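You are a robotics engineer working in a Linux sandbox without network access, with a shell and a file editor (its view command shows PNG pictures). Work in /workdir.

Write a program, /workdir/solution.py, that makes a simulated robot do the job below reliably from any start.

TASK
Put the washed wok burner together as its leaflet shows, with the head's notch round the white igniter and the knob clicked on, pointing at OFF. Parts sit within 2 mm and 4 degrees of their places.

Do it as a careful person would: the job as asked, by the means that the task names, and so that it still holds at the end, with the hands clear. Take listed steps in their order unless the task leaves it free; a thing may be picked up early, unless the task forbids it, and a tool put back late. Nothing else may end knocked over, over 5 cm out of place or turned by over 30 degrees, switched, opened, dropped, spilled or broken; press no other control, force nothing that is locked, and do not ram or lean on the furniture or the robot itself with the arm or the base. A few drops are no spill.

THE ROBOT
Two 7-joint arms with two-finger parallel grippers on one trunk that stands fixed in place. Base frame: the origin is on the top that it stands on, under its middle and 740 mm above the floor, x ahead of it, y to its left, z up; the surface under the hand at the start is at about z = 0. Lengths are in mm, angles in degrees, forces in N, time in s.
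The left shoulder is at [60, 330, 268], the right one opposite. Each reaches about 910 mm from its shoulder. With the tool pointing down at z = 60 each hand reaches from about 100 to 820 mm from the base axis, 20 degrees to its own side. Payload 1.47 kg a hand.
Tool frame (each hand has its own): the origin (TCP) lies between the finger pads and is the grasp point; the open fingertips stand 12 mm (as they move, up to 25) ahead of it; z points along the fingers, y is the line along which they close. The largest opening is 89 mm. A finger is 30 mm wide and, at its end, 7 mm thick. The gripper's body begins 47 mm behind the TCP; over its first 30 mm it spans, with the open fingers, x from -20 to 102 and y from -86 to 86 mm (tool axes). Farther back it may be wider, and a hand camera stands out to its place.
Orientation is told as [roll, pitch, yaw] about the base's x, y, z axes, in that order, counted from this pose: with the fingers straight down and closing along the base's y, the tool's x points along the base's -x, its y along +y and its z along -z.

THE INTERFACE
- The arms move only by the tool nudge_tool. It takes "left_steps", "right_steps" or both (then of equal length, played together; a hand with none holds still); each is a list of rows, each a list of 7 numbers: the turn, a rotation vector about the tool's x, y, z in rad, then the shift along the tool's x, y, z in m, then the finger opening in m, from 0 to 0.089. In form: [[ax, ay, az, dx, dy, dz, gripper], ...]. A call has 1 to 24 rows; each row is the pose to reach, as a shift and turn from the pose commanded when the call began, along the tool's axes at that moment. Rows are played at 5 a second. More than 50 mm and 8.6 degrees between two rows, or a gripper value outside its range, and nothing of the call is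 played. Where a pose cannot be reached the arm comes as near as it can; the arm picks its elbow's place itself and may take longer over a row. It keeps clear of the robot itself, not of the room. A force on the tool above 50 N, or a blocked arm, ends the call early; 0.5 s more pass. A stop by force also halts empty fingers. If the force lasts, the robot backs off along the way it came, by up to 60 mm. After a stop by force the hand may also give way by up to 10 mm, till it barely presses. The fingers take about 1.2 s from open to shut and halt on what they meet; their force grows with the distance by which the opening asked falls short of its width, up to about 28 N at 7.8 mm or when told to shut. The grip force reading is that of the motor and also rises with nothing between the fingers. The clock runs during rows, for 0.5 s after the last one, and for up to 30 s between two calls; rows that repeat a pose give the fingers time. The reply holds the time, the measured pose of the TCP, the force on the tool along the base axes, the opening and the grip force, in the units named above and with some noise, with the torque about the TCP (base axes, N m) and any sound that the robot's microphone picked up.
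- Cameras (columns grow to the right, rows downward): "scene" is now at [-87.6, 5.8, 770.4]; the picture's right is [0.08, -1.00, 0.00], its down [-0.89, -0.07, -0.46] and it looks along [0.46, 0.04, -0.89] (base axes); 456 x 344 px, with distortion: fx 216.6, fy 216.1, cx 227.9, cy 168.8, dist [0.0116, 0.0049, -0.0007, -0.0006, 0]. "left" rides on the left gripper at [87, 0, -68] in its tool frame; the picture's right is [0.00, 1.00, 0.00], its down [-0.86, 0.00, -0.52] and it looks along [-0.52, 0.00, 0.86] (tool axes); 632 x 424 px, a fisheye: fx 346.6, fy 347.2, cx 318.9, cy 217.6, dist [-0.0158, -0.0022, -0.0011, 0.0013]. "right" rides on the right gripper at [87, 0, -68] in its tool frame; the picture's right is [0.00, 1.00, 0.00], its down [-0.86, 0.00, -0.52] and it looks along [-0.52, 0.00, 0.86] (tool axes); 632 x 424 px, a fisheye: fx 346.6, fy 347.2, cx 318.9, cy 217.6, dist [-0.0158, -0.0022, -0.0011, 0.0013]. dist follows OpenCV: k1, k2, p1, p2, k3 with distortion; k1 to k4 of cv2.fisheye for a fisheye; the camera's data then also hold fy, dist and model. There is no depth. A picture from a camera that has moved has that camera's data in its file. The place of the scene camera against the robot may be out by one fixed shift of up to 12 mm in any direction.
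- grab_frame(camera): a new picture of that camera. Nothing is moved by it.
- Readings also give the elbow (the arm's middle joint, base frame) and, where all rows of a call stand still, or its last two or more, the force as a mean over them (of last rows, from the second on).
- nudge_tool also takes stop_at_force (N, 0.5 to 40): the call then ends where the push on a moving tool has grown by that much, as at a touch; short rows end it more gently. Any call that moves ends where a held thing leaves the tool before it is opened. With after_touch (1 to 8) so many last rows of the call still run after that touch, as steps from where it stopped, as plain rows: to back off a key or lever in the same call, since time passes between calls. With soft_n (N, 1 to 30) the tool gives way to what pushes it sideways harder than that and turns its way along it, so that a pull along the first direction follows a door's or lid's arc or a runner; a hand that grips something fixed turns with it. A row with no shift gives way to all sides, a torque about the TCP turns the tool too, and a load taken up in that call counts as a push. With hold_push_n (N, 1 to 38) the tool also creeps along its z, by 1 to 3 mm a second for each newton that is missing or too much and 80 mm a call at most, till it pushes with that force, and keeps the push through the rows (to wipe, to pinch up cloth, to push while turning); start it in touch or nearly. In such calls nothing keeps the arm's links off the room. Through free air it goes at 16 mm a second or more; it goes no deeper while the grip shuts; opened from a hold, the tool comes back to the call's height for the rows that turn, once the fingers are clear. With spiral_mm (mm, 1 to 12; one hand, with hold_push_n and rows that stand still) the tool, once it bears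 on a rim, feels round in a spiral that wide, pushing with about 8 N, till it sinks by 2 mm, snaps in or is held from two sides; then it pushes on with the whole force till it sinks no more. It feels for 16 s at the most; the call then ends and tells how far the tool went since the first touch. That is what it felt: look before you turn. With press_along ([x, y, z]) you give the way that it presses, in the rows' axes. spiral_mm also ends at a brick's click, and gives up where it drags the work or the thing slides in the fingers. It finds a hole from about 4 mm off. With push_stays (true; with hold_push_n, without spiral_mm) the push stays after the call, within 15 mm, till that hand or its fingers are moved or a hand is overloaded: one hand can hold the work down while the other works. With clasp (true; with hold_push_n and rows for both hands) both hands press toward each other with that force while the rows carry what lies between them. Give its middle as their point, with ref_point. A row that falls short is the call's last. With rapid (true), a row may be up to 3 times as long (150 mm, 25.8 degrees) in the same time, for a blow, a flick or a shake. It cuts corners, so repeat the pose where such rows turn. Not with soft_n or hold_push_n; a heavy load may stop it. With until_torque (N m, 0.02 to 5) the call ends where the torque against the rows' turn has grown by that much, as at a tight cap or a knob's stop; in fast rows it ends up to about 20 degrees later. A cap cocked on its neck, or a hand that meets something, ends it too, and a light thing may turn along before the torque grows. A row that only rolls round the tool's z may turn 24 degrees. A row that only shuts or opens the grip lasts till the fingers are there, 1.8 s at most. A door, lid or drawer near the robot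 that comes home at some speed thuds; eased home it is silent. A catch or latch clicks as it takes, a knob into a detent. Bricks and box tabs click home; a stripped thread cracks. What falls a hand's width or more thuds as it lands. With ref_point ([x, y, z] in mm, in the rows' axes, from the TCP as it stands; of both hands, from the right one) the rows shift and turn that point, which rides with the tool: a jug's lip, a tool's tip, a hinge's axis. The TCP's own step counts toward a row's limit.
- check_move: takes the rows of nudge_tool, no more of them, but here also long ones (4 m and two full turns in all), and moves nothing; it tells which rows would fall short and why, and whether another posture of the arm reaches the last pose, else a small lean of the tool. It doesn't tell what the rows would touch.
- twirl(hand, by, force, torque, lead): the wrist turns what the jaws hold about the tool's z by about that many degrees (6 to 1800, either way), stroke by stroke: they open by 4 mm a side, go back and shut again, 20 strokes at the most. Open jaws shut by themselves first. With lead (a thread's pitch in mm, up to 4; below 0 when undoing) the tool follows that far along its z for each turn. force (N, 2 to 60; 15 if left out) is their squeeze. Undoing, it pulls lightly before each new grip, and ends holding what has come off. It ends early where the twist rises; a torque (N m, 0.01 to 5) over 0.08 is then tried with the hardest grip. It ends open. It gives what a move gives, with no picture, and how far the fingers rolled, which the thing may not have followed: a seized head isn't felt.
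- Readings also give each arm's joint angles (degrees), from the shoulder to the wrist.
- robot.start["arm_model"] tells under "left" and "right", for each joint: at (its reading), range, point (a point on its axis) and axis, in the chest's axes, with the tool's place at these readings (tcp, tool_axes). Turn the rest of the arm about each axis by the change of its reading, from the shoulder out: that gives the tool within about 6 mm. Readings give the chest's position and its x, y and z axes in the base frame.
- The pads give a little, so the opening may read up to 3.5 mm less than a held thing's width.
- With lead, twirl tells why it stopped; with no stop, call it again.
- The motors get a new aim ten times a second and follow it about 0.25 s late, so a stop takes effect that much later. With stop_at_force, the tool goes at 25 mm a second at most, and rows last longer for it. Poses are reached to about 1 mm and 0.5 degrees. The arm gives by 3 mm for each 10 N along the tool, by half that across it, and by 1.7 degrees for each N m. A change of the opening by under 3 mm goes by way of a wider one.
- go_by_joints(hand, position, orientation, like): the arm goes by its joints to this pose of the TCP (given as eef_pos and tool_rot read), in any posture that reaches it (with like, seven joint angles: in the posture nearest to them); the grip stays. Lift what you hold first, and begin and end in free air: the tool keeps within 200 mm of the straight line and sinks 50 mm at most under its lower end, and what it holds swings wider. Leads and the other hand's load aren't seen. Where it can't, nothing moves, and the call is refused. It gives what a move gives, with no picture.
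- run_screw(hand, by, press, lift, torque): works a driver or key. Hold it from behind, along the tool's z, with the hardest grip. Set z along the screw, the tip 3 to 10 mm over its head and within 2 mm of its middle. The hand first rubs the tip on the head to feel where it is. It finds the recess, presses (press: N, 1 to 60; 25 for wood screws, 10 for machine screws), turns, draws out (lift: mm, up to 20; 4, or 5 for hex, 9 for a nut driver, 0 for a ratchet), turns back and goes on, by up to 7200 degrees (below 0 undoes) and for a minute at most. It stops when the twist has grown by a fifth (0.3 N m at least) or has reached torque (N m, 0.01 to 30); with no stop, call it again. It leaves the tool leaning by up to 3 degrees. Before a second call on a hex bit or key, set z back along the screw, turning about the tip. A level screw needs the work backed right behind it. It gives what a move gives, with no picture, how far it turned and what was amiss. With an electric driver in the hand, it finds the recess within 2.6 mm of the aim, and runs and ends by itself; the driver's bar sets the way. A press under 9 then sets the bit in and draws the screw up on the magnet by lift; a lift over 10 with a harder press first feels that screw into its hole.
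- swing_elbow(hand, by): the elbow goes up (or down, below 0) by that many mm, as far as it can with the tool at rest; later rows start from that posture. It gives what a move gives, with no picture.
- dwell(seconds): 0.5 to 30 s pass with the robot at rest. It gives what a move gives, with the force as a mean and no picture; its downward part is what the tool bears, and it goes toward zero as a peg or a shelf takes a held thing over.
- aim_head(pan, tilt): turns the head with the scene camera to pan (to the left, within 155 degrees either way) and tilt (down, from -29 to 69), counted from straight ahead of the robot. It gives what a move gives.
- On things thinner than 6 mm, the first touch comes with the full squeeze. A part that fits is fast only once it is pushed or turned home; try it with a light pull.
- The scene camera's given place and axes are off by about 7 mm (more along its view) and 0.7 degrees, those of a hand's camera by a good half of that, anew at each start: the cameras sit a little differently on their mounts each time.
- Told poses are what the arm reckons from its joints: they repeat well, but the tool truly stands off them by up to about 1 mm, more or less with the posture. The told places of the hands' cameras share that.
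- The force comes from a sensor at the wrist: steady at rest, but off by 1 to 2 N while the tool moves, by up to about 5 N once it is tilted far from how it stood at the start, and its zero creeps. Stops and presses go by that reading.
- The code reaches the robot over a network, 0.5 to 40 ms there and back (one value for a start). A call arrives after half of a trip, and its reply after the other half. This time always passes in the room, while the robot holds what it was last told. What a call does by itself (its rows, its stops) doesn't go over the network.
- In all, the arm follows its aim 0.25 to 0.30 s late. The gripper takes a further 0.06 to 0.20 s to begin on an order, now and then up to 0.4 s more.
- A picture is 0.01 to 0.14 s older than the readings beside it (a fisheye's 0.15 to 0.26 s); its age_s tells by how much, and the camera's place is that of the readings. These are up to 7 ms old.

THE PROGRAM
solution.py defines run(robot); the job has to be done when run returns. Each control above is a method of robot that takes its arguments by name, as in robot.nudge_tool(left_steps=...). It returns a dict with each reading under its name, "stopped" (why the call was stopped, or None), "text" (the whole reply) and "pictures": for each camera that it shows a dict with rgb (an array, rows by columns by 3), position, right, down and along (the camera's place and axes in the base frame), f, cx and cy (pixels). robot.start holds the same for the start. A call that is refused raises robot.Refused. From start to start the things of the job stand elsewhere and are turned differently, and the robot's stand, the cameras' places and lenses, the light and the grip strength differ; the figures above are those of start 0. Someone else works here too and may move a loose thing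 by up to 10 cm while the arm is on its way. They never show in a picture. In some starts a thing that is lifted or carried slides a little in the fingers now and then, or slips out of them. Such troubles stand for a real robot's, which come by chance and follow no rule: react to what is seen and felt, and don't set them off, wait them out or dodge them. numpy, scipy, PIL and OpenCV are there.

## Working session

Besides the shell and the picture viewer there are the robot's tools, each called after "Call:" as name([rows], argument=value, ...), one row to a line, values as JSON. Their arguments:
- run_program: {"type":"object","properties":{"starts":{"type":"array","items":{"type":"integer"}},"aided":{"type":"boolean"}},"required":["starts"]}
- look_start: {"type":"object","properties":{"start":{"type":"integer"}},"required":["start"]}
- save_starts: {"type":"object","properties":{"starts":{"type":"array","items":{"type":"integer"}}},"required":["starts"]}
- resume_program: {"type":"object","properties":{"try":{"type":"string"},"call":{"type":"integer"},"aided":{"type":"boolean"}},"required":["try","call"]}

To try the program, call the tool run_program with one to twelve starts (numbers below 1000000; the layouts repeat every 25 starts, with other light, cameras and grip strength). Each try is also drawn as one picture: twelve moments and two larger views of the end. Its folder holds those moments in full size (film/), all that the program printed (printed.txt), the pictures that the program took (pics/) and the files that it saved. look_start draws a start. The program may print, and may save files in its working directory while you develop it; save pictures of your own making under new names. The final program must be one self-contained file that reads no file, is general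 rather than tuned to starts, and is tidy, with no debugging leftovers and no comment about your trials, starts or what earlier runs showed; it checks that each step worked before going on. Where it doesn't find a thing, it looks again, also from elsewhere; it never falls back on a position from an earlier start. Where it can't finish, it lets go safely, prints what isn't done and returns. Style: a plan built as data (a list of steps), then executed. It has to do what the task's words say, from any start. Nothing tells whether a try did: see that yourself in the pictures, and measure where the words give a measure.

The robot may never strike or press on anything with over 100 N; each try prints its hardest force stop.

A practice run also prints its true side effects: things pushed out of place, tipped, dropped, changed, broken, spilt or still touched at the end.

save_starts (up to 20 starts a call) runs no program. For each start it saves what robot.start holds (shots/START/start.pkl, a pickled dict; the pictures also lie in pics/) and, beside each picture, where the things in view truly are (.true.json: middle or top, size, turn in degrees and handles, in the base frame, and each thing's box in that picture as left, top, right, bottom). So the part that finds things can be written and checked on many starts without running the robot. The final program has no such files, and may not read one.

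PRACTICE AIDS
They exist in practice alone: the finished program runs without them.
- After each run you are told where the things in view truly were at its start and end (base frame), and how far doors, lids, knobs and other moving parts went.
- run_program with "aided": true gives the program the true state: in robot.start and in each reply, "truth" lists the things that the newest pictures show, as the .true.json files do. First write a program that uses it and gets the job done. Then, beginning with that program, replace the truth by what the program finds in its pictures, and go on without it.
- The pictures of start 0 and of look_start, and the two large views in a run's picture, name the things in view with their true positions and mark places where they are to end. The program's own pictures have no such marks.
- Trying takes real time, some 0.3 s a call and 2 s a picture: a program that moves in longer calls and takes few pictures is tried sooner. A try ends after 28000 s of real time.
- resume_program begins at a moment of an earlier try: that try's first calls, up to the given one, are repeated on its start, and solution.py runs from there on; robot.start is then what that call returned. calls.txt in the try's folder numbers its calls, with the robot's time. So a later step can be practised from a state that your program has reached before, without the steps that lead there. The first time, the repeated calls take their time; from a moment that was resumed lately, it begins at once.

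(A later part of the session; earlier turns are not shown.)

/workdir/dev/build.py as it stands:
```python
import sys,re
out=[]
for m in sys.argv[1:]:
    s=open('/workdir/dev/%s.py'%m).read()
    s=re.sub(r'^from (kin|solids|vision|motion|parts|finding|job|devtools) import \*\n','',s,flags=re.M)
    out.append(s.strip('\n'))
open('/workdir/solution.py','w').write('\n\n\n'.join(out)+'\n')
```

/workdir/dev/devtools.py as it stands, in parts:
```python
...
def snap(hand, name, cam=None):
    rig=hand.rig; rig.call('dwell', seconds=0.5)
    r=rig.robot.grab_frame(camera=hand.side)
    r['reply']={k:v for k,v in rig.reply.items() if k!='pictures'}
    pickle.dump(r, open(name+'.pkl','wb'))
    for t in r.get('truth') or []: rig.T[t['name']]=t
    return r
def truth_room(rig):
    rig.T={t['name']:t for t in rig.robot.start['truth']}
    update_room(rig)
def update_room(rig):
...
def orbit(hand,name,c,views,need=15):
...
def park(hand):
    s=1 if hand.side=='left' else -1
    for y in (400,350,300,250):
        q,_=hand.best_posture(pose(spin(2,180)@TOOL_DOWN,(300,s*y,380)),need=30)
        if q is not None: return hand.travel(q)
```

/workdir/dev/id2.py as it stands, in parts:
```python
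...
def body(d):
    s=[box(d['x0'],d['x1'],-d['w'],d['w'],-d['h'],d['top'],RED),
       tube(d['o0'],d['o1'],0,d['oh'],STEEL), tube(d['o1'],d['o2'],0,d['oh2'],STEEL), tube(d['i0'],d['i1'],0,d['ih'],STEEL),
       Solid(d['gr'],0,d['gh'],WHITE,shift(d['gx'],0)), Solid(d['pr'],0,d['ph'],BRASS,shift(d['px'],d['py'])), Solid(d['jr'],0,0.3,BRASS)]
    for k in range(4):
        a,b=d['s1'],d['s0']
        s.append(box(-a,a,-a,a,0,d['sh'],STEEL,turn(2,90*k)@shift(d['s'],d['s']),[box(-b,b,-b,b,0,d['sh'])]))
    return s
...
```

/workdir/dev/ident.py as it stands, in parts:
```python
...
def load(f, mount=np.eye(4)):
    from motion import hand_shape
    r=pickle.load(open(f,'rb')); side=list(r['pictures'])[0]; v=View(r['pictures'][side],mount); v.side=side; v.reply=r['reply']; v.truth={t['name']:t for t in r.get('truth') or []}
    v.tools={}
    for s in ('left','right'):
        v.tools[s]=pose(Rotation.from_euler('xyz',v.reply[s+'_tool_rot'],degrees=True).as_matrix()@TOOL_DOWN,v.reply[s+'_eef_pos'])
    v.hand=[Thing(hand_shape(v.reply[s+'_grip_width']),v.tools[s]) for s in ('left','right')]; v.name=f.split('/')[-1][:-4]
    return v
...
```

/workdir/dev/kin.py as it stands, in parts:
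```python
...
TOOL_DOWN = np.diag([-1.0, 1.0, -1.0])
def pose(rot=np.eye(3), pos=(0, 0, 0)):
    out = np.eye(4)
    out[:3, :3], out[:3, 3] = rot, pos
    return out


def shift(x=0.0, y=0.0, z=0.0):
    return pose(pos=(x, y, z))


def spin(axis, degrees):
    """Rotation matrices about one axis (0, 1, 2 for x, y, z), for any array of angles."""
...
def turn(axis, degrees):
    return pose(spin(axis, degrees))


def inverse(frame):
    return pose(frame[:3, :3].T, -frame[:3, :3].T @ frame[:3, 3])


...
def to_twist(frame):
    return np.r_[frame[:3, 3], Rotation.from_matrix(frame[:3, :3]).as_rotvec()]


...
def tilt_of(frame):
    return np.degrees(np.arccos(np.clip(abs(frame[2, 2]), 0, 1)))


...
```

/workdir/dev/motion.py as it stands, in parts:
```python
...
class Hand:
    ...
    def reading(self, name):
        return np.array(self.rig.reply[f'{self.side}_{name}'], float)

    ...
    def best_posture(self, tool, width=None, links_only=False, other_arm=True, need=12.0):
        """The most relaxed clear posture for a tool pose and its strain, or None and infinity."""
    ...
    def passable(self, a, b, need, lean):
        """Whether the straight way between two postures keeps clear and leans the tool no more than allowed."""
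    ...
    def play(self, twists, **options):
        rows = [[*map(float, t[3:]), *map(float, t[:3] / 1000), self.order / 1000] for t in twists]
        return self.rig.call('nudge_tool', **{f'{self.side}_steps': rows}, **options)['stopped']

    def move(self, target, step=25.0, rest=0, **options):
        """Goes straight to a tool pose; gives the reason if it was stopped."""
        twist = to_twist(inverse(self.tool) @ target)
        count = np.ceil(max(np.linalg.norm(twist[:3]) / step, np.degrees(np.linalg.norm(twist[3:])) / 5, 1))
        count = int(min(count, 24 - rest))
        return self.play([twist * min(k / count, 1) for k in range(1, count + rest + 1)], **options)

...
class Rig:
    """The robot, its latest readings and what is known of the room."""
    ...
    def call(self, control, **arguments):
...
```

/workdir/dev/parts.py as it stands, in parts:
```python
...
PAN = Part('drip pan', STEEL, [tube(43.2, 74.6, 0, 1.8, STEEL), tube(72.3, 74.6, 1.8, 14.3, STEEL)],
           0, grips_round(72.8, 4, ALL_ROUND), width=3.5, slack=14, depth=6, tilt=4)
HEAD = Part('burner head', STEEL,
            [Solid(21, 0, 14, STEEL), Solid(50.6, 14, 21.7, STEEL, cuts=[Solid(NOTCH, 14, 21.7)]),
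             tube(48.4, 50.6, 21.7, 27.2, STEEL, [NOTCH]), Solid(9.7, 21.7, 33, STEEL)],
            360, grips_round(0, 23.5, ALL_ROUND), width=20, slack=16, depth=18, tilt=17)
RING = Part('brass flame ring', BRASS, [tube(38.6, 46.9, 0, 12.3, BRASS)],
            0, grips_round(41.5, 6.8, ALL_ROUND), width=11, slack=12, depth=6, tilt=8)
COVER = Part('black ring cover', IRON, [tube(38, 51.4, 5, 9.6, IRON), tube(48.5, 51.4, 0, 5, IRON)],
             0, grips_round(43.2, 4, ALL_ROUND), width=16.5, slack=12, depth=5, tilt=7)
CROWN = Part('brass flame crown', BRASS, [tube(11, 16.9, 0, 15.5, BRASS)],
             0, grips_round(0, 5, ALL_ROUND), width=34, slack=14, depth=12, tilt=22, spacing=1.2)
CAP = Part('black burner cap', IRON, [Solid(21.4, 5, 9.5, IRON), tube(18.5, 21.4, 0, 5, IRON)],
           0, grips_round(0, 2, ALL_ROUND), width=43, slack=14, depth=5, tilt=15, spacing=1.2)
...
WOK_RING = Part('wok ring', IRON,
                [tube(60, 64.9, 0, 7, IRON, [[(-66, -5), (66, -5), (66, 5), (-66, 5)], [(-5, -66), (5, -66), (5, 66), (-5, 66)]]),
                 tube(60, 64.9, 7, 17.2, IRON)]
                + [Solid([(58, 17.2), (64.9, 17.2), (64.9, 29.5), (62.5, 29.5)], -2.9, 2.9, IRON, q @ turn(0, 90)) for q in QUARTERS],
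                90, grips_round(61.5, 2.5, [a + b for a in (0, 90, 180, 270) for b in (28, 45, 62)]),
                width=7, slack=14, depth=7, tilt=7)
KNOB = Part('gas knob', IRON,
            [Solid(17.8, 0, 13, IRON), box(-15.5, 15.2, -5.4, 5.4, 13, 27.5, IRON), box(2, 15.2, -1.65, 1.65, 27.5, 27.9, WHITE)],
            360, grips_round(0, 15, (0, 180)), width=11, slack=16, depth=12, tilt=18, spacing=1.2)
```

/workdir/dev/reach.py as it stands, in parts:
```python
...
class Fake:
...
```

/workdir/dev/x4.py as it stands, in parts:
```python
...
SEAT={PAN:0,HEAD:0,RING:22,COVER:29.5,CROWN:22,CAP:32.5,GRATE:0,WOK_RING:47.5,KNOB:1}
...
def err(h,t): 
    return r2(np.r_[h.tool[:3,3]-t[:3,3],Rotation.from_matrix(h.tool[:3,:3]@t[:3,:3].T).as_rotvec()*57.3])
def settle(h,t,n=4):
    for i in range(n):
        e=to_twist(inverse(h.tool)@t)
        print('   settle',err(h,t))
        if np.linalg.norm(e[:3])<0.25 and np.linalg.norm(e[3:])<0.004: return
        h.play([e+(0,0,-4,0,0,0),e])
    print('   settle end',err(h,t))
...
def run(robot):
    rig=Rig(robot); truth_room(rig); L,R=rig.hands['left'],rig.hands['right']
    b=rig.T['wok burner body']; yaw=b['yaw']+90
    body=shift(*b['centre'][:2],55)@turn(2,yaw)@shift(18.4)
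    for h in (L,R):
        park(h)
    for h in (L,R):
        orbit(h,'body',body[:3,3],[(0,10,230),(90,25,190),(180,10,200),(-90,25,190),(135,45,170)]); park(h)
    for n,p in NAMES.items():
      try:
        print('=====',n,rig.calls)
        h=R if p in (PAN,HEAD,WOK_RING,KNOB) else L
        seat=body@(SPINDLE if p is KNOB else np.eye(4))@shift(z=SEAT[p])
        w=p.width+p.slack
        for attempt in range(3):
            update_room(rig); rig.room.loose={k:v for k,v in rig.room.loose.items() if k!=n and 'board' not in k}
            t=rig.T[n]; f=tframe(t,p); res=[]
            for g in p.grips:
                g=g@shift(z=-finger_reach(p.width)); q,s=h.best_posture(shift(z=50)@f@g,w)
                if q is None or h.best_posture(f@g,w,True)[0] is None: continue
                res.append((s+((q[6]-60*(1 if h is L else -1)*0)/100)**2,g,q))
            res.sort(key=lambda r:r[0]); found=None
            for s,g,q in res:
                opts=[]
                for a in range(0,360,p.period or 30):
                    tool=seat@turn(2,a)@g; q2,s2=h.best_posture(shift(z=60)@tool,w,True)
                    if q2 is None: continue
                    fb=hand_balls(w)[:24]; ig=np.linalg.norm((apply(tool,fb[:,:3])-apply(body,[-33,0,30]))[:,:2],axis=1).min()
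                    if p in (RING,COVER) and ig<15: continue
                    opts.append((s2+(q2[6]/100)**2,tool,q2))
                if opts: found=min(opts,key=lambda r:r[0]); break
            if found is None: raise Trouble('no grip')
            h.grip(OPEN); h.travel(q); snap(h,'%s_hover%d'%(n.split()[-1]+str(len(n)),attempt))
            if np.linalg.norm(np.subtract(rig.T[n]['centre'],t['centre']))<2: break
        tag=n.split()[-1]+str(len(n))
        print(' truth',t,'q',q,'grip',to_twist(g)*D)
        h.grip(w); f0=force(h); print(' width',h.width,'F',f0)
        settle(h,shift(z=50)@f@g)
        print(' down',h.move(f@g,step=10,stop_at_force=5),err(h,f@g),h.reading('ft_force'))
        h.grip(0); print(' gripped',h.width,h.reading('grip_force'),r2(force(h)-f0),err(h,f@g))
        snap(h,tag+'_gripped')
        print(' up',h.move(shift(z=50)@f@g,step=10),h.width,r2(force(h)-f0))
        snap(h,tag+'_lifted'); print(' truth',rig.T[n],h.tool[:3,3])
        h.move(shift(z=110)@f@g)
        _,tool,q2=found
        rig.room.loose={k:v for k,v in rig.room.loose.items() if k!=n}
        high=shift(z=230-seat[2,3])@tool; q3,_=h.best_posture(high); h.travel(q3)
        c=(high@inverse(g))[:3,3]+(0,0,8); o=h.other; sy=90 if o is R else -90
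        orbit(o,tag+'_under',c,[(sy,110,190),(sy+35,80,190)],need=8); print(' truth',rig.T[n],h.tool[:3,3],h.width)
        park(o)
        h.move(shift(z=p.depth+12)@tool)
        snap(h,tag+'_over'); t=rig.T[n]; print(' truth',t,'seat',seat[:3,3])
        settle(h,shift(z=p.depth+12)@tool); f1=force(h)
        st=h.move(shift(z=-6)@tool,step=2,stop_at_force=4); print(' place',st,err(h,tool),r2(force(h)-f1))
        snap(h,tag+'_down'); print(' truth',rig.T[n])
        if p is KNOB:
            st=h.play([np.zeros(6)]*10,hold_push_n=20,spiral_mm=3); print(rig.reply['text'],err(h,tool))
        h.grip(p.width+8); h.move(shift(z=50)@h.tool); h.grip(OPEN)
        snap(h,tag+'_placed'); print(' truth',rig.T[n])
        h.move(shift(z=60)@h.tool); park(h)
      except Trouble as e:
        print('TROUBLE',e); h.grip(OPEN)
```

View /workdir/pics/m.png

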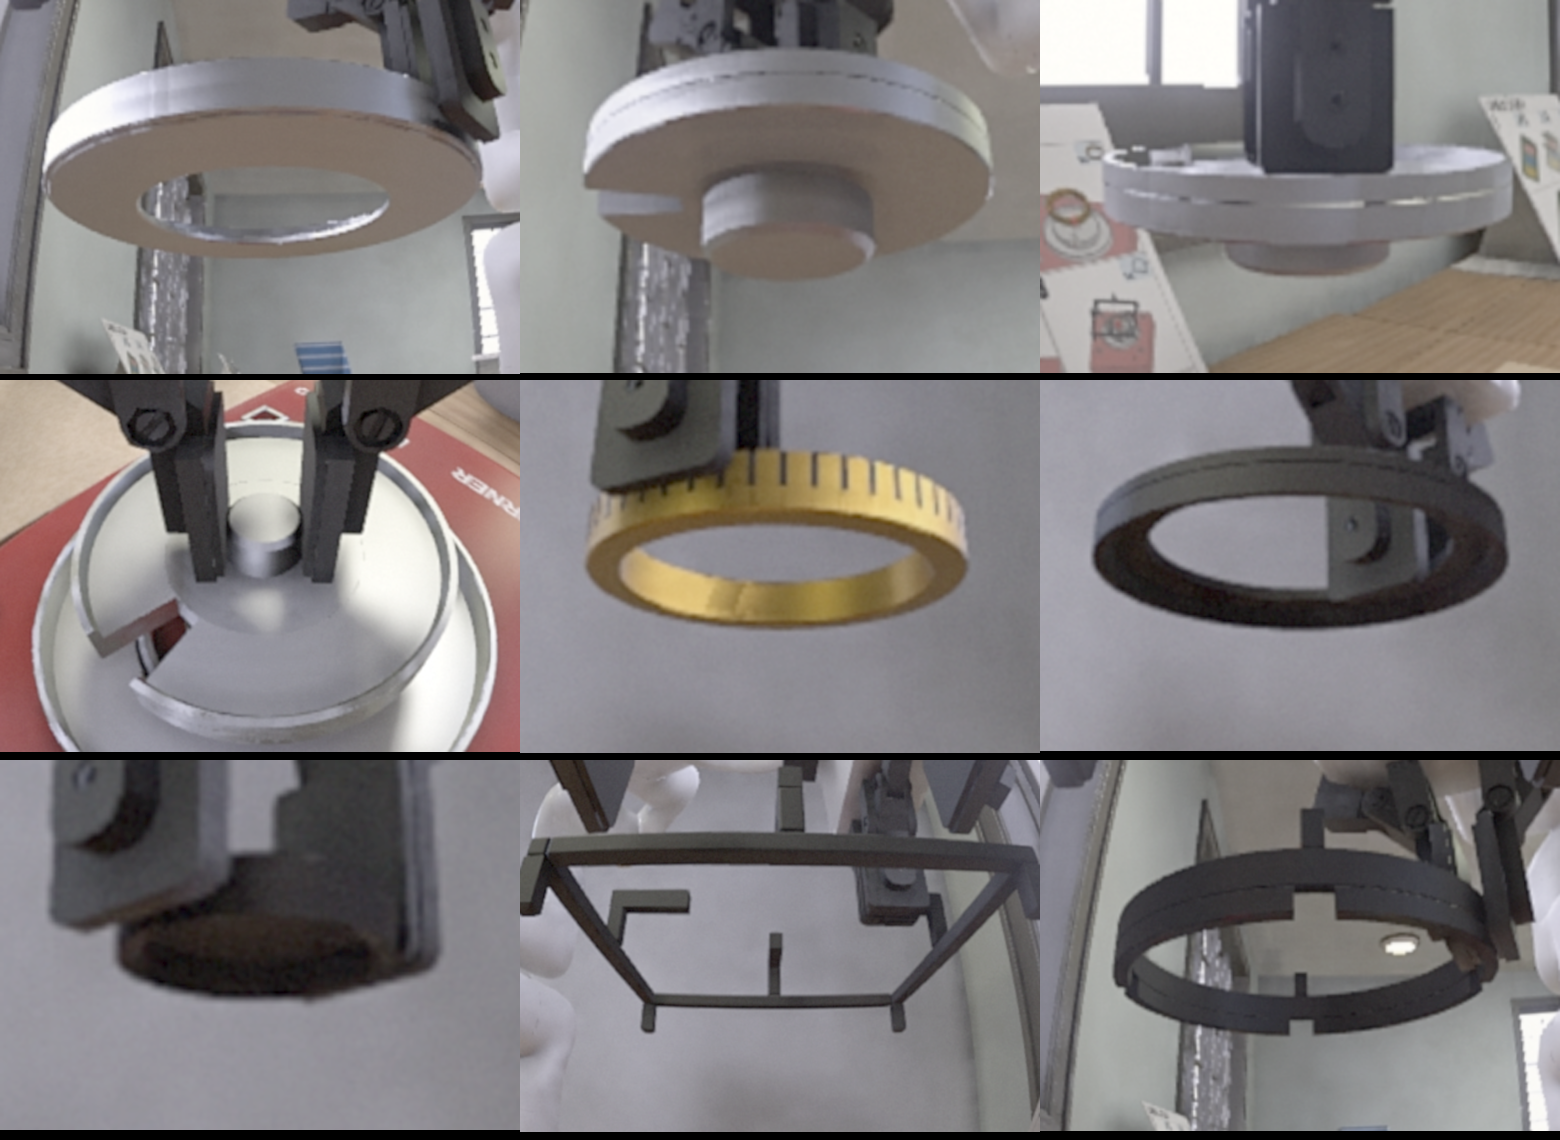

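```bash
cd /workdir && python3 - <<'E'
s=open('dev/x4.py').read()
s=s.replace("h=R if p in (PAN,HEAD,WOK_RING,KNOB) else L","h=R if p in (PAN,HEAD,WOK_RING,KNOB,CROWN) else L")
s=s.replace("@shift(z=SEAT[p])","@shift(z=SEAT[p])@turn(2,180 if p is HEAD else 0)")
s=s.replace("""    for h in (L,R):
        orbit(h,'body',body[:3,3],[(0,10,230),(90,25,190),(180,10,200),(-90,25,190),(135,45,170)]); park(h)
""","")
s=s.replace("orbit(o,tag+'_under',c,[(sy,110,190),(sy+35,80,190)],need=8); print(' truth',rig.T[n],h.tool[:3,3],h.width)\n        park(o)",
"if p in (CROWN,KNOB,CAP): orbit(o,tag+'_under',c,[(sy,125,150)],need=8); park(o)")
s=s.replace("if p in (RING,COVER) and ig<15","if p in (RING,COVER,CROWN,CAP) and ig<(15 if p in (RING,COVER) else 22)")
s=s.replace("settle(h,shift(z=50)@f@g)","settle(h,shift(z=50)@f@g,1)").replace("settle(h,shift(z=p.depth+12)@tool)","settle(h,shift(z=p.depth+12)@tool,1)")
s=s.replace("""            st=h.play([np.zeros(6)]*10,hold_push_n=20,spiral_mm=3); print(rig.reply['text'],err(h,tool))
""","""            for k in range(8):
                st=h.play([np.array([0,0,1.0,0,0,0]),np.array([0,0,2.0,0,0,0]),np.array([0,0,2.0,0,0,0]),np.array([0,0,2.0,0,0,0])])
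                print(st,err(h,tool),h.reading('ft_force'),{a:b for a,b in rig.reply.items() if not a.startswith(('left','right','chest','head','text','truth'))})
                if h.reading('ft_force')[2]>30: break
            print(rig.reply['text']); snap(h,'knob_pressed'); print(rig.T[n])
            for k in range(8):
                st=h.play([np.array([0,0,-2.0,0,0,0])]*3); print('pull',st,err(h,tool),h.reading('ft_force'))
                if h.reading('ft_force')[2]<-5: break
            snap(h,'knob_pulled'); print(rig.T[n])
""")
s=s.replace("        h.move(shift(z=60)@h.tool); park(h)\n","        h.move(shift(z=60)@h.tool)\n        orbit(h,tag+'_seat',seat[:3,3],[(180,20,160),(90 if h is R else -90,55,160)])\n        park(h)\n")
s+='''    rng=np.random.default_rng(0); update_room(rig); log=[]
    while len(log)<170:
        h=R; a=rng.uniform(-80,80); r=rng.uniform(110,240)
        pos=np.array([60+r*np.cos(np.radians(a)),-330+r*np.sin(np.radians(a)),rng.uniform(35,220)])
        lean=rng.uniform(-25,25,2)*(rng.random()<0.6)
        tool=pose(spin(0,lean[0])@spin(1,lean[1])@spin(2,rng.uniform(0,360))@TOOL_DOWN,pos)
        q,s=h.best_posture(tool,need=0)
        if q is None or q[3]<160 or not h.passable(h.joints,q,5,60): continue
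        q0=h.joints
        try:
            rig.call('go_by_joints',hand='right',position=pos.tolist(),orientation=Rotation.from_matrix(tool[:3,:3]@TOOL_DOWN).as_euler('xyz',degrees=True).tolist(),like=q.tolist()); res=rig.reply['stopped']
        except Trouble as e: res=str(e)
        log.append((q0,q,h.joints,res,rig.reply['time_s'])); pickle.dump(log,open('log.pk','wb'))
'''
open('dev/x5.py','w').write(s)
s=open('dev/devtools.py').read()
s=s.replace("for t in r.get('truth') or []: rig.T[t['name']]=t","for t in r.get('truth') or []:\n        if 'size' in t: rig.T[t['name']]=t\n        else: print('odd',t)")
open('dev/devtools.py','w').write(s)
E
python3 dev/build.py kin solids vision motion parts devtools x5 && python3 -c "import solution"; python3 - <<'E'
import pickle
r=pickle.load(open('/workdir/runs/006_start6/ring13_placed.pkl','rb')); print([t for t in r['truth'] if 'size' not in t])
E
```

```text
[]
```

Call:
run_program(starts=[6], aided=true)

```text
start 6: the program crashed; ended at 101 s after 86 calls; force stops 0; side effects: wb flame is still touched; picture: runs/007_start6/film.png
truly, at the start (base frame, mm): wok burner body middle [344.0, 44.0, 44.0], turned -88.0 degrees; drip pan middle [362.0, -201.0, 17.0], turned 101.0 degrees; burner head middle [202.0, -149.0, 26.0], turned 91.0 degrees; large brass flame ring middle [198.0, 513.0, 16.0], turned 109.0 degrees; black ring cover middle [227.0, 375.0, 14.0], turned 80.0 degrees; small brass flame crown middle [148.0, 170.0, 8.0], turned 27.0 degrees; small black burner cap middle [386.0, 225.0, 14.0], turned -173.0 degrees; square iron grate middle [489.0, 436.0, 32.0], turned 46.0 degrees; iron wok ring middle [318.0, -454.0, 24.0], turned -110.0 degrees; gas knob middle [219.0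, -315.0, 23.0], turned 49.0 degrees; wok burner leaflet middle [640.0, 52.0, 133.0], turned -89.0 degrees; grate board middle [340.0, 365.0, 5.0], turned -97.0 degrees; burner board middle [338.0, -292.0, 5.0], turned -94.0 degrees
truly, at the end (base frame, mm): wok burner body middle [344.0, 44.0, 44.0], turned -88.0 degrees; drip pan middle [361.0, 44.0, 63.0], turned 124.0 degrees; burner head middle [288.0, -103.0, 38.0], turned -180.0 degrees; large brass flame ring middle [198.0, 513.0, 126.0], turned 109.0 degrees; black ring cover middle [227.0, 375.0, 14.0], turned 80.0 degrees; small brass flame crown middle [148.0, 170.0, 8.0], turned 27.0 degrees; small black burner cap middle [386.0, 225.0, 14.0], turned -173.0 degrees; square iron grate middle [489.0, 436.0, 32.0], turned 46.0 degrees; iron wok ring middle [318.0, -454.0, 24.0], turned -110.0 degrees; gas knob middle [219.0, -315.0, 23.0], turned 49.0 degrees; grate board middle [340.0, 365.0, 5.0], turned -97.0 degrees; burner board middle [338.0, -292.0, 5.0], turned -94.0 degrees; wok burner leaflet middle [640.0, 52.0, 133.0], turned -89.0 degrees
 -41.4   1.4 172.8   1.2  48.6   5. ] grip [  0.    0.   48.5 166.3  68.9   0. ]
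 width 35.1 F [ 0.  0.  0.  0.  0. -0.]
   settle [0.0, -0.7, 0.01, 0.21, -0.07, 0.2]
   settle end [-0.4, 0.4, 0.11, -0.28, -0.15, -0.3]
 down None [-0.2, 0.0, 0.21, 0.0, 0.0, 0.2] [0.  0.1 0.1]
 gripped 20.0 27.8 [-0.2, 0.0, 0.1, 0.0, -0.04, 0.01] [-0.2, 0.1, 0.21, 0.0, 0.0, 0.2]
 up None 20.0 [-0.1, -0.1, -1.4, 0.0, -0.02, 0.0]
 truth {'name': 'burner head', 'centre': [203.0, -148.0, 76.0], 'size': [101.0, 101.0, 34.0], 'yaw': 91.0, 'tilt': 0, 'foot_top_z': [59.0, 93.0]} [ 202.6 -148.8  107.1]
TROUBLE go_by_joints was refused: it found no way there; nothing moved
===== large brass flame ring 57
 truth {'name': 'large brass flame ring', 'centre': [198.0, 513.0, 16.0], 'size': [94.0, 94.0, 13.0], 'yaw': 109.0, 'tilt': 0, 'foot_top_z': [9.0, 22.0]} q [-43.8 -31.8  -0.7 170.6  -0.6  41.1  35. ] grip [-20.7 -35.9  31.7 173.9 -46.6   0. ]
 width 22.7 F [ 0.   0.1 -0.3 -0.   0.  -0. ]
   settle [-0.04, -0.08, -0.09, -0.08, 0.12, -0.2]
   settle end [-0.14, 0.62, 0.21, -0.08, 0.12, 0.3]
 down None [0.06, -0.68, 0.01, 0.35, -0.27, -0.2] [-0.1  0.1 -0.4]
 gripped 11.1 28.1 [-0.1, 0.1, -0.2, 0.01, -0.01, -0.02] [0.06, -0.68, 0.01, 0.35, -0.27, -0.2]
 up None 11.1 [-0.3, -0.1, -2.5, -0.01, -0.13, 0.0]
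 truth {'name': 'large brass flame ring', 'centre': [199.0, 513.0, 65.0], 'size': [94.0, 94.0, 13.0], 'yaw': 109.0, 'tilt': 0, 'foot_top_z': [58.0, 73.0]} [238.9 504.9  91.1]
Traceback (most recent call last):
  File "solution.py", line 812, in run
    high=shift(z=230-seat[2,3])@tool; q3,_=h.best_posture(high); h.travel(q3)
                                                                 ~~~~~~~~^^^^
  File "solution.py", line 584, in travel
    for stop in self.route(goal):
                ~~~~~~~~~~^^^^^^
  File "solution.py", line 557, in route
    ends = [self.chain.tool(start), self.chain.tool(goal)]
                                    ~~~~~~~~~~~~~~~^^^^^^
  File "solution.py", line 108, in tool
    rot, pos = self.frames(joints)[-1]
               ~~~~~~~~~~~^^^^^^^^
  File "solution.py", line 99, in frames
    joints = np.atleast_2d(joints) * self.signs
             ~~~~~~~~~~~~~~~~~~~~~~^~~~~~~~~~~~
TypeError: unsupported operand type(s) for *: 'NoneType' and 'int'
```

```bash
cd /workdir && head -30 runs/007_start6/printed.txt | cut -c1-220; sed -n 36,60p runs/007_start6/calls.txt; cat > dev/x6.py <<'E'
from devtools import *
def run(robot):
    rig=Rig(robot); truth_room(rig); L,R=rig.hands['left'],rig.hands['right']
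    park(L); park(R)
    rng=np.random.default_rng(0); log=[]
    while len(log)<260:
        h=R; a=rng.uniform(-80,80); r=rng.uniform(110,260) if len(log)<180 else rng.uniform(200,450)
        pos=np.array([60+r*np.cos(np.radians(a)),-330+r*np.sin(np.radians(a)),rng.uniform(35,260)])
        lean=rng.uniform(-25,25,2)*(rng.random()<0.6)
        tool=pose(spin(0,lean[0])@spin(1,lean[1])@spin(2,rng.uniform(0,360))@TOOL_DOWN,pos)
        q,s=h.best_posture(tool,need=0)
        if q is None or (q[3]<160 and len(log)<180) or abs((q-h.joints)*(1,1,1,1,1,1,.5)).max()>70 or not h.passable(h.joints,q,5,60): continue
        q0=h.joints
        try:
            rig.call('go_by_joints',hand='right',position=pos.tolist(),orientation=Rotation.from_matrix(tool[:3,:3]@TOOL_DOWN).as_euler('xyz',degrees=True).tolist(),like=q.tolist()); res=rig.reply['stopped']; chk=None
        except Trouble as e:
            res=str(e); t=to_twist(inverse(h.tool)@tool)
            chk=robot.check_move(right_steps=[[*map(float,t[3:]),*map(float,t[:3]/1000),0.089]])['text']
        log.append((q0,q,h.joints,res,rig.reply['time_s'],chk)); pickle.dump(log,open('log.pk','wb'))
E
python3 dev/build.py kin solids vision motion parts devtools x6 && python3 -c "import solution"
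```

```text
===== drip pan 4
 truth {'name': 'drip pan', 'centre': [362.0, -201.0, 17.0], 'size': [150.0, 150.0, 15.0], 'yaw': 101.0, 'tilt': 0, 'foot_top_z': [9.0, 24.0]} q [ 32.9 -11.7   2.9 155.5   1.   36.1   9. ] grip [  70.3   18.8   28.5  142
 width 17.6 F [ 0.1 -0.3  0.1  0.1  0.   0. ]
   settle [-0.29, -0.03, -0.32, 0.09, 0.04, -0.1]
   settle end [0.11, -0.13, 0.58, 0.09, 0.04, -0.1]
 down None [0.01, -0.43, -0.52, 0.09, 0.04, -0.1] [ 0.1 -0.2  0.1]
 gripped 4.3 26.0 [0.2, 0.0, 0.2, -0.03, 0.08, 0.0] [0.01, -0.53, -0.52, 0.09, 0.04, 0.4]
 up None 4.3 [0.0, 0.3, -1.2, 0.0, 0.02, -0.01]
 truth {'name': 'drip pan', 'centre': [361.0, -201.0, 67.0], 'size': [150.0, 150.0, 15.0], 'yaw': 100.0, 'tilt': 0, 'foot_top_z': [59.0, 75.0]} [ 330.1 -134.9   88.3]
 truth {'name': 'drip pan', 'centre': [362.0, 44.0, 79.0], 'size': [150.0, 150.0, 15.0], 'yaw': 124.0, 'tilt': 1, 'foot_top_z': [70.0, 87.0]} seat [362.4  44.6  55. ]
   settle [0.85, -0.09, -0.02, -0.07, 0.07, 0.0]
   settle end [-0.15, 0.51, -0.52, -0.07, 0.07, 0.0]
 place stopped in row 11 (right hand): the force on the tool changed by as much as was asked; the commanded pose now lies on the row's line, as far along as the tool got [0.05, 0.01, 0.68, -0.13, -0.29, -0.1] [-0.1, -0.2
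 truth {'name': 'drip pan', 'centre': [361.0, 44.0, 63.0], 'size': [150.0, 150.0, 15.0], 'yaw': 124.0, 'tilt': 0, 'foot_top_z': [55.0, 70.0]}
 truth {'name': 'drip pan', 'centre': [361.0, 44.0, 63.0], 'size': [150.0, 150.0, 15.0], 'yaw': 124.0, 'tilt': 0, 'foot_top_z': [55.0, 70.0]}
pan8_seat 0 0 legs 1 t 1.7 [-9.   0.1  9.2 -0.1 -1.3  0.4  1.3] [-0.2  0.  -0.1 -0.2 -0.   0.2]
pan8_seat 1 0 legs 2 t 2.9 [ 1.1  0.1 -1.2  0.  -0.2 -0.   0.3] [ 0.5 -0.2  0.1 -0.  -0.   0.3]
===== burner head 39
 truth {'name': 'burner head', 'centre': [202.0, -149.0, 26.0], 'size': [101.0, 101.0, 34.0], 'yaw': 91.0, 'tilt': 0, 'foot_top_z': [9.0, 43.0]} q [ 50.8 -41.4   1.4 172.8   1.2  48.6   5. ] grip [  0.    0.   48.5 166.3
 width 35.1 F [ 0.  0.  0.  0.  0. -0.]
   settle [0.0, -0.7, 0.01, 0.21, -0.07, 0.2]
   settle end [-0.4, 0.4, 0.11, -0.28, -0.15, -0.3]
 down None [-0.2, 0.0, 0.21, 0.0, 0.0, 0.2] [0.  0.1 0.1]
 gripped 20.0 27.8 [-0.2, 0.0, 0.1, 0.0, -0.04, 0.01] [-0.2, 0.1, 0.21, 0.0, 0.0, 0.2]
 up None 20.0 [-0.1, -0.1, -1.4, 0.0, -0.02, 0.0]
 truth {'name': 'burner head', 'centre': [203.0, -148.0, 76.0], 'size': [101.0, 101.0, 34.0], 'yaw': 91.0, 'tilt': 0, 'foot_top_z': [59.0, 93.0]} [ 202.6 -148.8  107.1]
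TROUBLE go_by_joints was refused: it found no way there; nothing moved
===== large brass flame ring 57
 truth {'name': 'large brass flame ring', 'centre': [198.0, 513.0, 16.0], 'size': [94.0, 94.0, 13.0], 'yaw': 109.0, 'tilt': 0, 'foot_top_z': [9.0, 22.0]} q [-43.8 -31.8  -0.7 170.6  -0.6  41.1  35. ] grip [-20.7 -35.9  3
 width 22.7 F [ 0.   0.1 -0.3 -0.   0.  -0. ]
36 45.6 s dwell
37 45.7 s grab_frame
38 46.8 s nudge_tool
39 48.5 s go_by_joints
40 49.5 s dwell
41 49.5 s grab_frame
42 50.9 s go_by_joints
43 52.4 s go_by_joints
44 53.5 s dwell
45 53.5 s grab_frame
46 55.4 s go_by_joints
47 57.1 s go_by_joints
48 58.2 s nudge_tool
49 59.6 s go_by_joints
50 61.0 s go_by_joints
51 62.0 s dwell
52 62.1 s grab_frame
53 63.8 s nudge_tool
54 65.0 s dwell
55 65.9 s nudge_tool
56 68.5 s nudge_tool
57 70.1 s nudge_tool
58 71.2 s dwell
59 72.2 s dwell
60 72.2 s grab_frame
```

Call:
run_program(starts=[6], aided=true)

```text
start 6: the program ran to its end; ended at 498 s after 297 calls; force stops 0; side effects: none; picture: runs/008_start6/film.png
truly, at the start (base frame, mm): wok burner body middle [344.0, 44.0, 44.0], turned -88.0 degrees; drip pan middle [362.0, -201.0, 17.0], turned 101.0 degrees; burner head middle [202.0, -149.0, 26.0], turned 91.0 degrees; large brass flame ring middle [198.0, 513.0, 16.0], turned 109.0 degrees; black ring cover middle [227.0, 375.0, 14.0], turned 80.0 degrees; small brass flame crown middle [148.0, 170.0, 8.0], turned 27.0 degrees; small black burner cap middle [386.0, 225.0, 14.0], turned -173.0 degrees; square iron grate middle [489.0, 436.0, 32.0], turned 46.0 degrees; iron wok ring middle [318.0, -454.0, 24.0], turned -110.0 degrees; gas knob middle [219.0, -315.0, 23.0], turned 49.0 degrees; wok burner leaflet middle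 [640.0, 52.0, 133.0], turned -89.0 degrees; grate board middle [340.0, 365.0, 5.0], turned -97.0 degrees; burner board middle [338.0, -292.0, 5.0], turned -94.0 degrees
truly, at the end (base frame, mm): wok burner body middle [344.0, 44.0, 44.0], turned -88.0 degrees; drip pan middle [366.0, -292.0, 17.0], turned 101.0 degrees; burner head middle [202.0, -149.0, 26.0], turned 91.0 degrees; large brass flame ring middle [198.0, 513.0, 16.0], turned 109.0 degrees; black ring cover middle [227.0, 375.0, 14.0], turned 80.0 degrees; small brass flame crown middle [148.0, 170.0, 8.0], turned 27.0 degrees; small black burner cap middle [386.0, 225.0, 14.0], turned -173.0 degrees; square iron grate middle [489.0, 436.0, 32.0], turned 46.0 degrees; iron wok ring middle [318.0, -454.0, 24.0], turned -110.0 degrees; gas knob middle [219.0, -315.0, 23.0], turned 49.0 degrees; burner board middle [338.0, -292.0, 5.0], turned -94.0 degrees; pink napkin middle [404.0, -771.0, 18.0], its own corners [[443.0, -655.0, 19.0], [419.0, -714.0, 1.0], [437.0, -890.0, 38.0], [366.0, -768.0, 1.0]], 28% lying open; grate board middle [340.0, 365.0, 5.0], turned -97.0 degrees; yellow napkin middle [175.0, -736.0, 17.0], its own corners [[108.0, -654.0, 1.0], [69.0, -771.0, 1.0], [187.0, -821.0, 1.0], [298.0, -707.0, 4.0]], 36% lying open
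```

```bash
cd /workdir; python3 - <<'E'
import sys; sys.path.insert(0,'dev')
from reach import *
rig=Rig(Fake(6)); h=rig.hands['right']
log=pickle.load(open('runs/008_start6/log.pk','rb'))
print(sum(l[3] is not None for l in log),len(log))
from collections import Counter
print(Counter(l[3] for l in log))
for q0,q,q1,res,t,chk in log:
    if res: 
        T=h.chain.tool(q); print(np.round(q0).astype(int),np.round(q).astype(int),np.round(T[:3,3]),'r %.0f tilt %.0f'%(np.hypot(T[0,3]-60,T[1,3]+330),tilt_of(T)),(chk or '')[:200].replace('\n',' | '))
print('dev',np.sort([abs(q1-q).max() for q0,q,q1,res,t,chk in log if not res])[-30:])
E
```

```text
33 260
Counter({None: 227, 'go_by_joints was refused: it found no way there; nothing moved': 33})
[-13 -43  -2 128  -1  95 -14] [  48  -92    0  169   -6   94 -143] [ 169. -248.  229.] r 136 tilt 10 right hand would fall short: row 1 (row 1: the arm would meet the robot's body; short by 50.0 mm and 33.0 degrees; no clear posture reaches the last pose from here; it does with the tool turned by [-2
[ 30 -57   0 166  -1  72  21] [-18 -84  38 179  38  85 133] [ 215. -288.  123.] r 161 tilt 0 right hand would fall short: row 1 (row 1: the arm would meet the robot's body; short by 5.0 mm and 9.0 degrees; no clear posture reaches the last pose from here; it does with the tool turned by [-15.
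[   3  -55  -15  163  -13   72 -155] [  21  -61   -2  163    6   98 -103] [ 152. -265.  206.] r 112 tilt 21 right hand would fall short: row 1 (row 1: the arm would meet the robot's body; short by 38.0 mm and 8.0 degrees; no clear posture reaches the last pose from here; it does with the tool turned by [-8.
[  21  -54  -52  179  -51   55 -123] [   7  -64   -3  165    3   95 -107] [ 173. -303.  195.] r 116 tilt 17 right hand would fall short: row 1 (row 1: the arm would meet the robot's body; short by 37.0 mm and 7.0 degrees; no clear posture reaches the last pose from here; it does with the tool turned by [-11
[-44 -39   5 174 -26  52 -14] [ 18 -59  41 179  41  60 -59] [ 194. -190.   85.] r 194 tilt 0 right hand would fall short: row 1 (row 1: the arm would meet the robot's body; short by 197.0 mm and 53.0 degrees; another posture of the arm reaches the last pose)
[ 20 -66   5 165  -9  91 -39] [ 40 -87   2 176   2  92   9] [ 154. -246.  176.] r 126 tilt 0 every row is in reach
[ 32 -32   4 177 -41  36  54] [ -2 -68   3 172  14  91 129] [ 171. -277.  166.] r 123 tilt 19 right hand would fall short: row 1 (row 1: the arm would meet the robot's body; short by 6.0 mm and 6.0 degrees; another posture of the arm reaches the last pose)
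[ 54 -47   4 178   3  50  80] [ 44 -77  15 165  14  91 157] [ 120. -189.  218.] r 153 tilt 0 right hand would fall short: row 1 (row 1: the arm would meet the robot's body; short by 22.0 mm and 13.0 degrees; no clear posture reaches the last pose from here; it does with the tool turned by [-1
[-21 -59  -2 173  -2  66 114] [ -30 -110   41  178   53  110  169] [ 209. -247.  146.] r 170 tilt 11 right hand would fall short: row 1 (row 1: the arm would meet the robot's body; short by 84.0 mm and 30.0 degrees; another posture of the arm reaches the last pose)
[-32 -51  -2 167   7  68  37] [-32 -69  48 179  48  70  53] [ 244. -324.   90.] r 185 tilt 0 every row is in reach
[-45 -47   0 164   0  62 -34] [ -3 -89   0 178   0  91  89] [ 186. -336.  163.] r 126 tilt 0 right hand would fall short: row 1 (row 1: the arm would meet the robot's body; short by 26.0 mm and 12.0 degrees; no clear posture reaches the last pose from here; it does with the tool turned by [-2
[  -4  -58   -1  177   -1   61 -102] [-14 -82  -1 167  -1  95 -87] [ 183. -366.  219.] r 128 tilt 0 right hand would fall short: row 1 (row 1: the arm would meet the robot's body; short by 49.0 mm and 10.0 degrees; no clear posture reaches the last pose from here; it does with the tool turned by [9.
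[-48 -62  -8 164  -7  78   5] [-50 -93  -8 170 -15  98 -71] [  88. -458.  217.] r 131 tilt 9 right hand would fall short: row 1 (row 1: the arm would meet the robot's body; short by 26.0 mm and 21.0 degrees; no clear posture reaches the last pose from here; it does with the tool turned by [28
[ 63 -83   1 161   1 102 -28] [ 19 -45  -3 177 -10  72 -71] [ 173. -326.   85.] r 113 tilt 24 right hand would fall short: row 1 (row 1: the arm would meet the robot's body; short by 186.0 mm and 22.0 degrees; no clear posture reaches the last pose from here)
[  3 -68   3 174  -6  58  68] [ 39 -68  -2 168   7  93 153] [ 132. -229.  189.] r 124 tilt 16 right hand would fall short: row 1 (row 1: the arm would meet the robot's body; short by 32.0 mm and 10.0 degrees; no clear posture reaches the last pose from here; it does with the tool turned by [-1
[ -1 -56  -5 164  10  63   9] [ -30 -113   48  179   49  114  -27] [ 184. -281.  124.] r 134 tilt 0 every row is in reach
[ 38 -39   4 163  -4  76 -51] [   1  -36   46  179   45   37 -119] [ 240. -229.   38.] r 206 tilt 0 every row is in reach
[ 31 -39   2 171   1  48 -99] [ 97 -79   0 168 -12  96 -59] [ 100. -205.  214.] r 131 tilt 13 right hand would fall short: row 1 (row 1: the arm would meet the robot's body; short by 57.0 mm and 8.0 degrees; no clear posture reaches the last pose from here; it does with the tool turned by [-13
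[ 25 -52   1 161   1  71  13] [  -4 -111   44  177   45  114   37] [ 146. -229.  139.] r 132 tilt 0 right hand would fall short: row 1 (row 1: the arm would meet the robot's body; short by 24.0 mm and 9.0 degrees; no clear posture reaches the last pose from here; it does with the tool turned by [-12
[ 25 -52   1 161   1  71  13] [ -6 -45  58 179  57  45  53] [ 232. -228.   38.] r 200 tilt 0 every row is in reach
[ 62 -47   0 174   0  53  45] [ 34 -49  42 178  55  38 105] [ 186. -103.   92.] r 260 tilt 15 every row is in reach
[ 33 -22  -3 173  -2  29  41] [ 19 -76   2 174   2  82 157] [ 205. -275.  174.] r 155 tilt 0 right hand would fall short: row 1 (row 1: the arm would meet the robot's body; short by 6.0 mm and 5.0 degrees; no clear posture reaches the last pose from here; it does with the tool turned by [-10.
[ 65 -56   2 177   1  58 -83] [   9 -109   18  174   29  111   37] [ 118. -218.  191.] r 126 tilt 10 right hand would fall short: row 1 (row 1: the arm would meet the robot's body; short by 15.0 mm and 24.0 degrees; no clear posture reaches the last pose from here; it does with the tool turned by [-2
[ 65 -56   2 177   1  58 -83] [   0  -74  -18  166  -17   87 -159] [ 212. -400.  210.] r 167 tilt 0 right hand would fall short: row 1 (row 1: the arm would meet the robot's body; short by 118.0 mm and 3.0 degrees; no clear posture reaches the last pose from here; it does with the tool turned by [-5
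[ 31 -50  26 179  26  51  85] [  -6 -109   35  176   36  113   49] [ 144. -246.  154.] r 119 tilt 0 right hand would fall short: row 1 (row 1: the arm would meet the robot's body; short by 47.0 mm and 0.0 degrees; no clear posture reaches the last pose from here)
[-10 -74   2 174   2  80  48] [ -43 -105    5  176   20   97  109] [ 205. -357.  211.] r 147 tilt 19 right hand would fall short: row 1 (row 1: the arm would meet the robot's body; short by 23.0 mm and 50.0 degrees; no clear posture reaches the last pose from here; it does with the tool turned by [-8
[-18 -57  -1 171 -16  73 150] [ 47 -93   0 167   1  95  73] [ 148. -228.  250.] r 134 tilt 12 right hand would fall short: row 1 (row 1: the arm would meet the robot's body; short by 173.0 mm and 101.0 degrees; no clear posture reaches the last pose from here; it does with the tool turned by [
[-22 -48  -1 177 -31  66 -11] [-15 -86 -12 179 -12  87 -67] [ 182. -392.  151.] r 137 tilt 0 right hand would fall short: row 1 (row 1: the arm would meet the robot's body; short by 37.0 mm and 21.0 degrees; no clear posture reaches the last pose from here; it does with the tool turned by [9.
[   6  -45   -2  175   -2   50 -118] [ -16  -84   53  179   53   84 -171] [ 218. -259.   97.] r 173 tilt 0 every row is in reach
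[ 51 -46 -19 179 -29  42 -72] [   3  -61    0  177   16   86 -167] [ 145. -258.  125.] r 112 tilt 28 right hand would fall short: row 1 (row 1: the arm would meet the robot's body; short by 11.0 mm and 4.0 degrees; no clear posture reaches the last pose from here)
[ 56 -86 -66 179 -66  86  55] [ 64 -83   1 167   1  96  93] [ 112. -218.  225.] r 124 tilt 0 right hand would fall short: row 1 (row 1: the arm would meet the robot's body; short by 81.0 mm and 11.0 degrees; no clear posture reaches the last pose from here; it does with the tool turned by [-2
[ -4 -84   0 177  -1  87  13] [ -27 -108  -33  175  -34  113    1] [  81. -444.  164.] r 116 tilt 0 right hand would fall short: row 1 (row 1: the arm would meet the robot's body; short by 141.0 mm and 13.0 degrees; no clear posture reaches the last pose from here; it does with the tool turned by [1
[ 96 -57 -34 179 -34  58  74] [ 56 -87   0 170  -2  85  85] [ 159. -195.  230.] r 168 tilt 13 every row is in reach
dev [ 2.8  2.9  2.9  3.   3.   3.1  3.1  3.1  3.2  3.2  3.4  3.6  3.7  3.7  3.9  4.   4.   4.   4.1  4.1  4.2  5.3  5.4  5.8  6.4  7.6  7.8  8.2  9.3 12.8]
```

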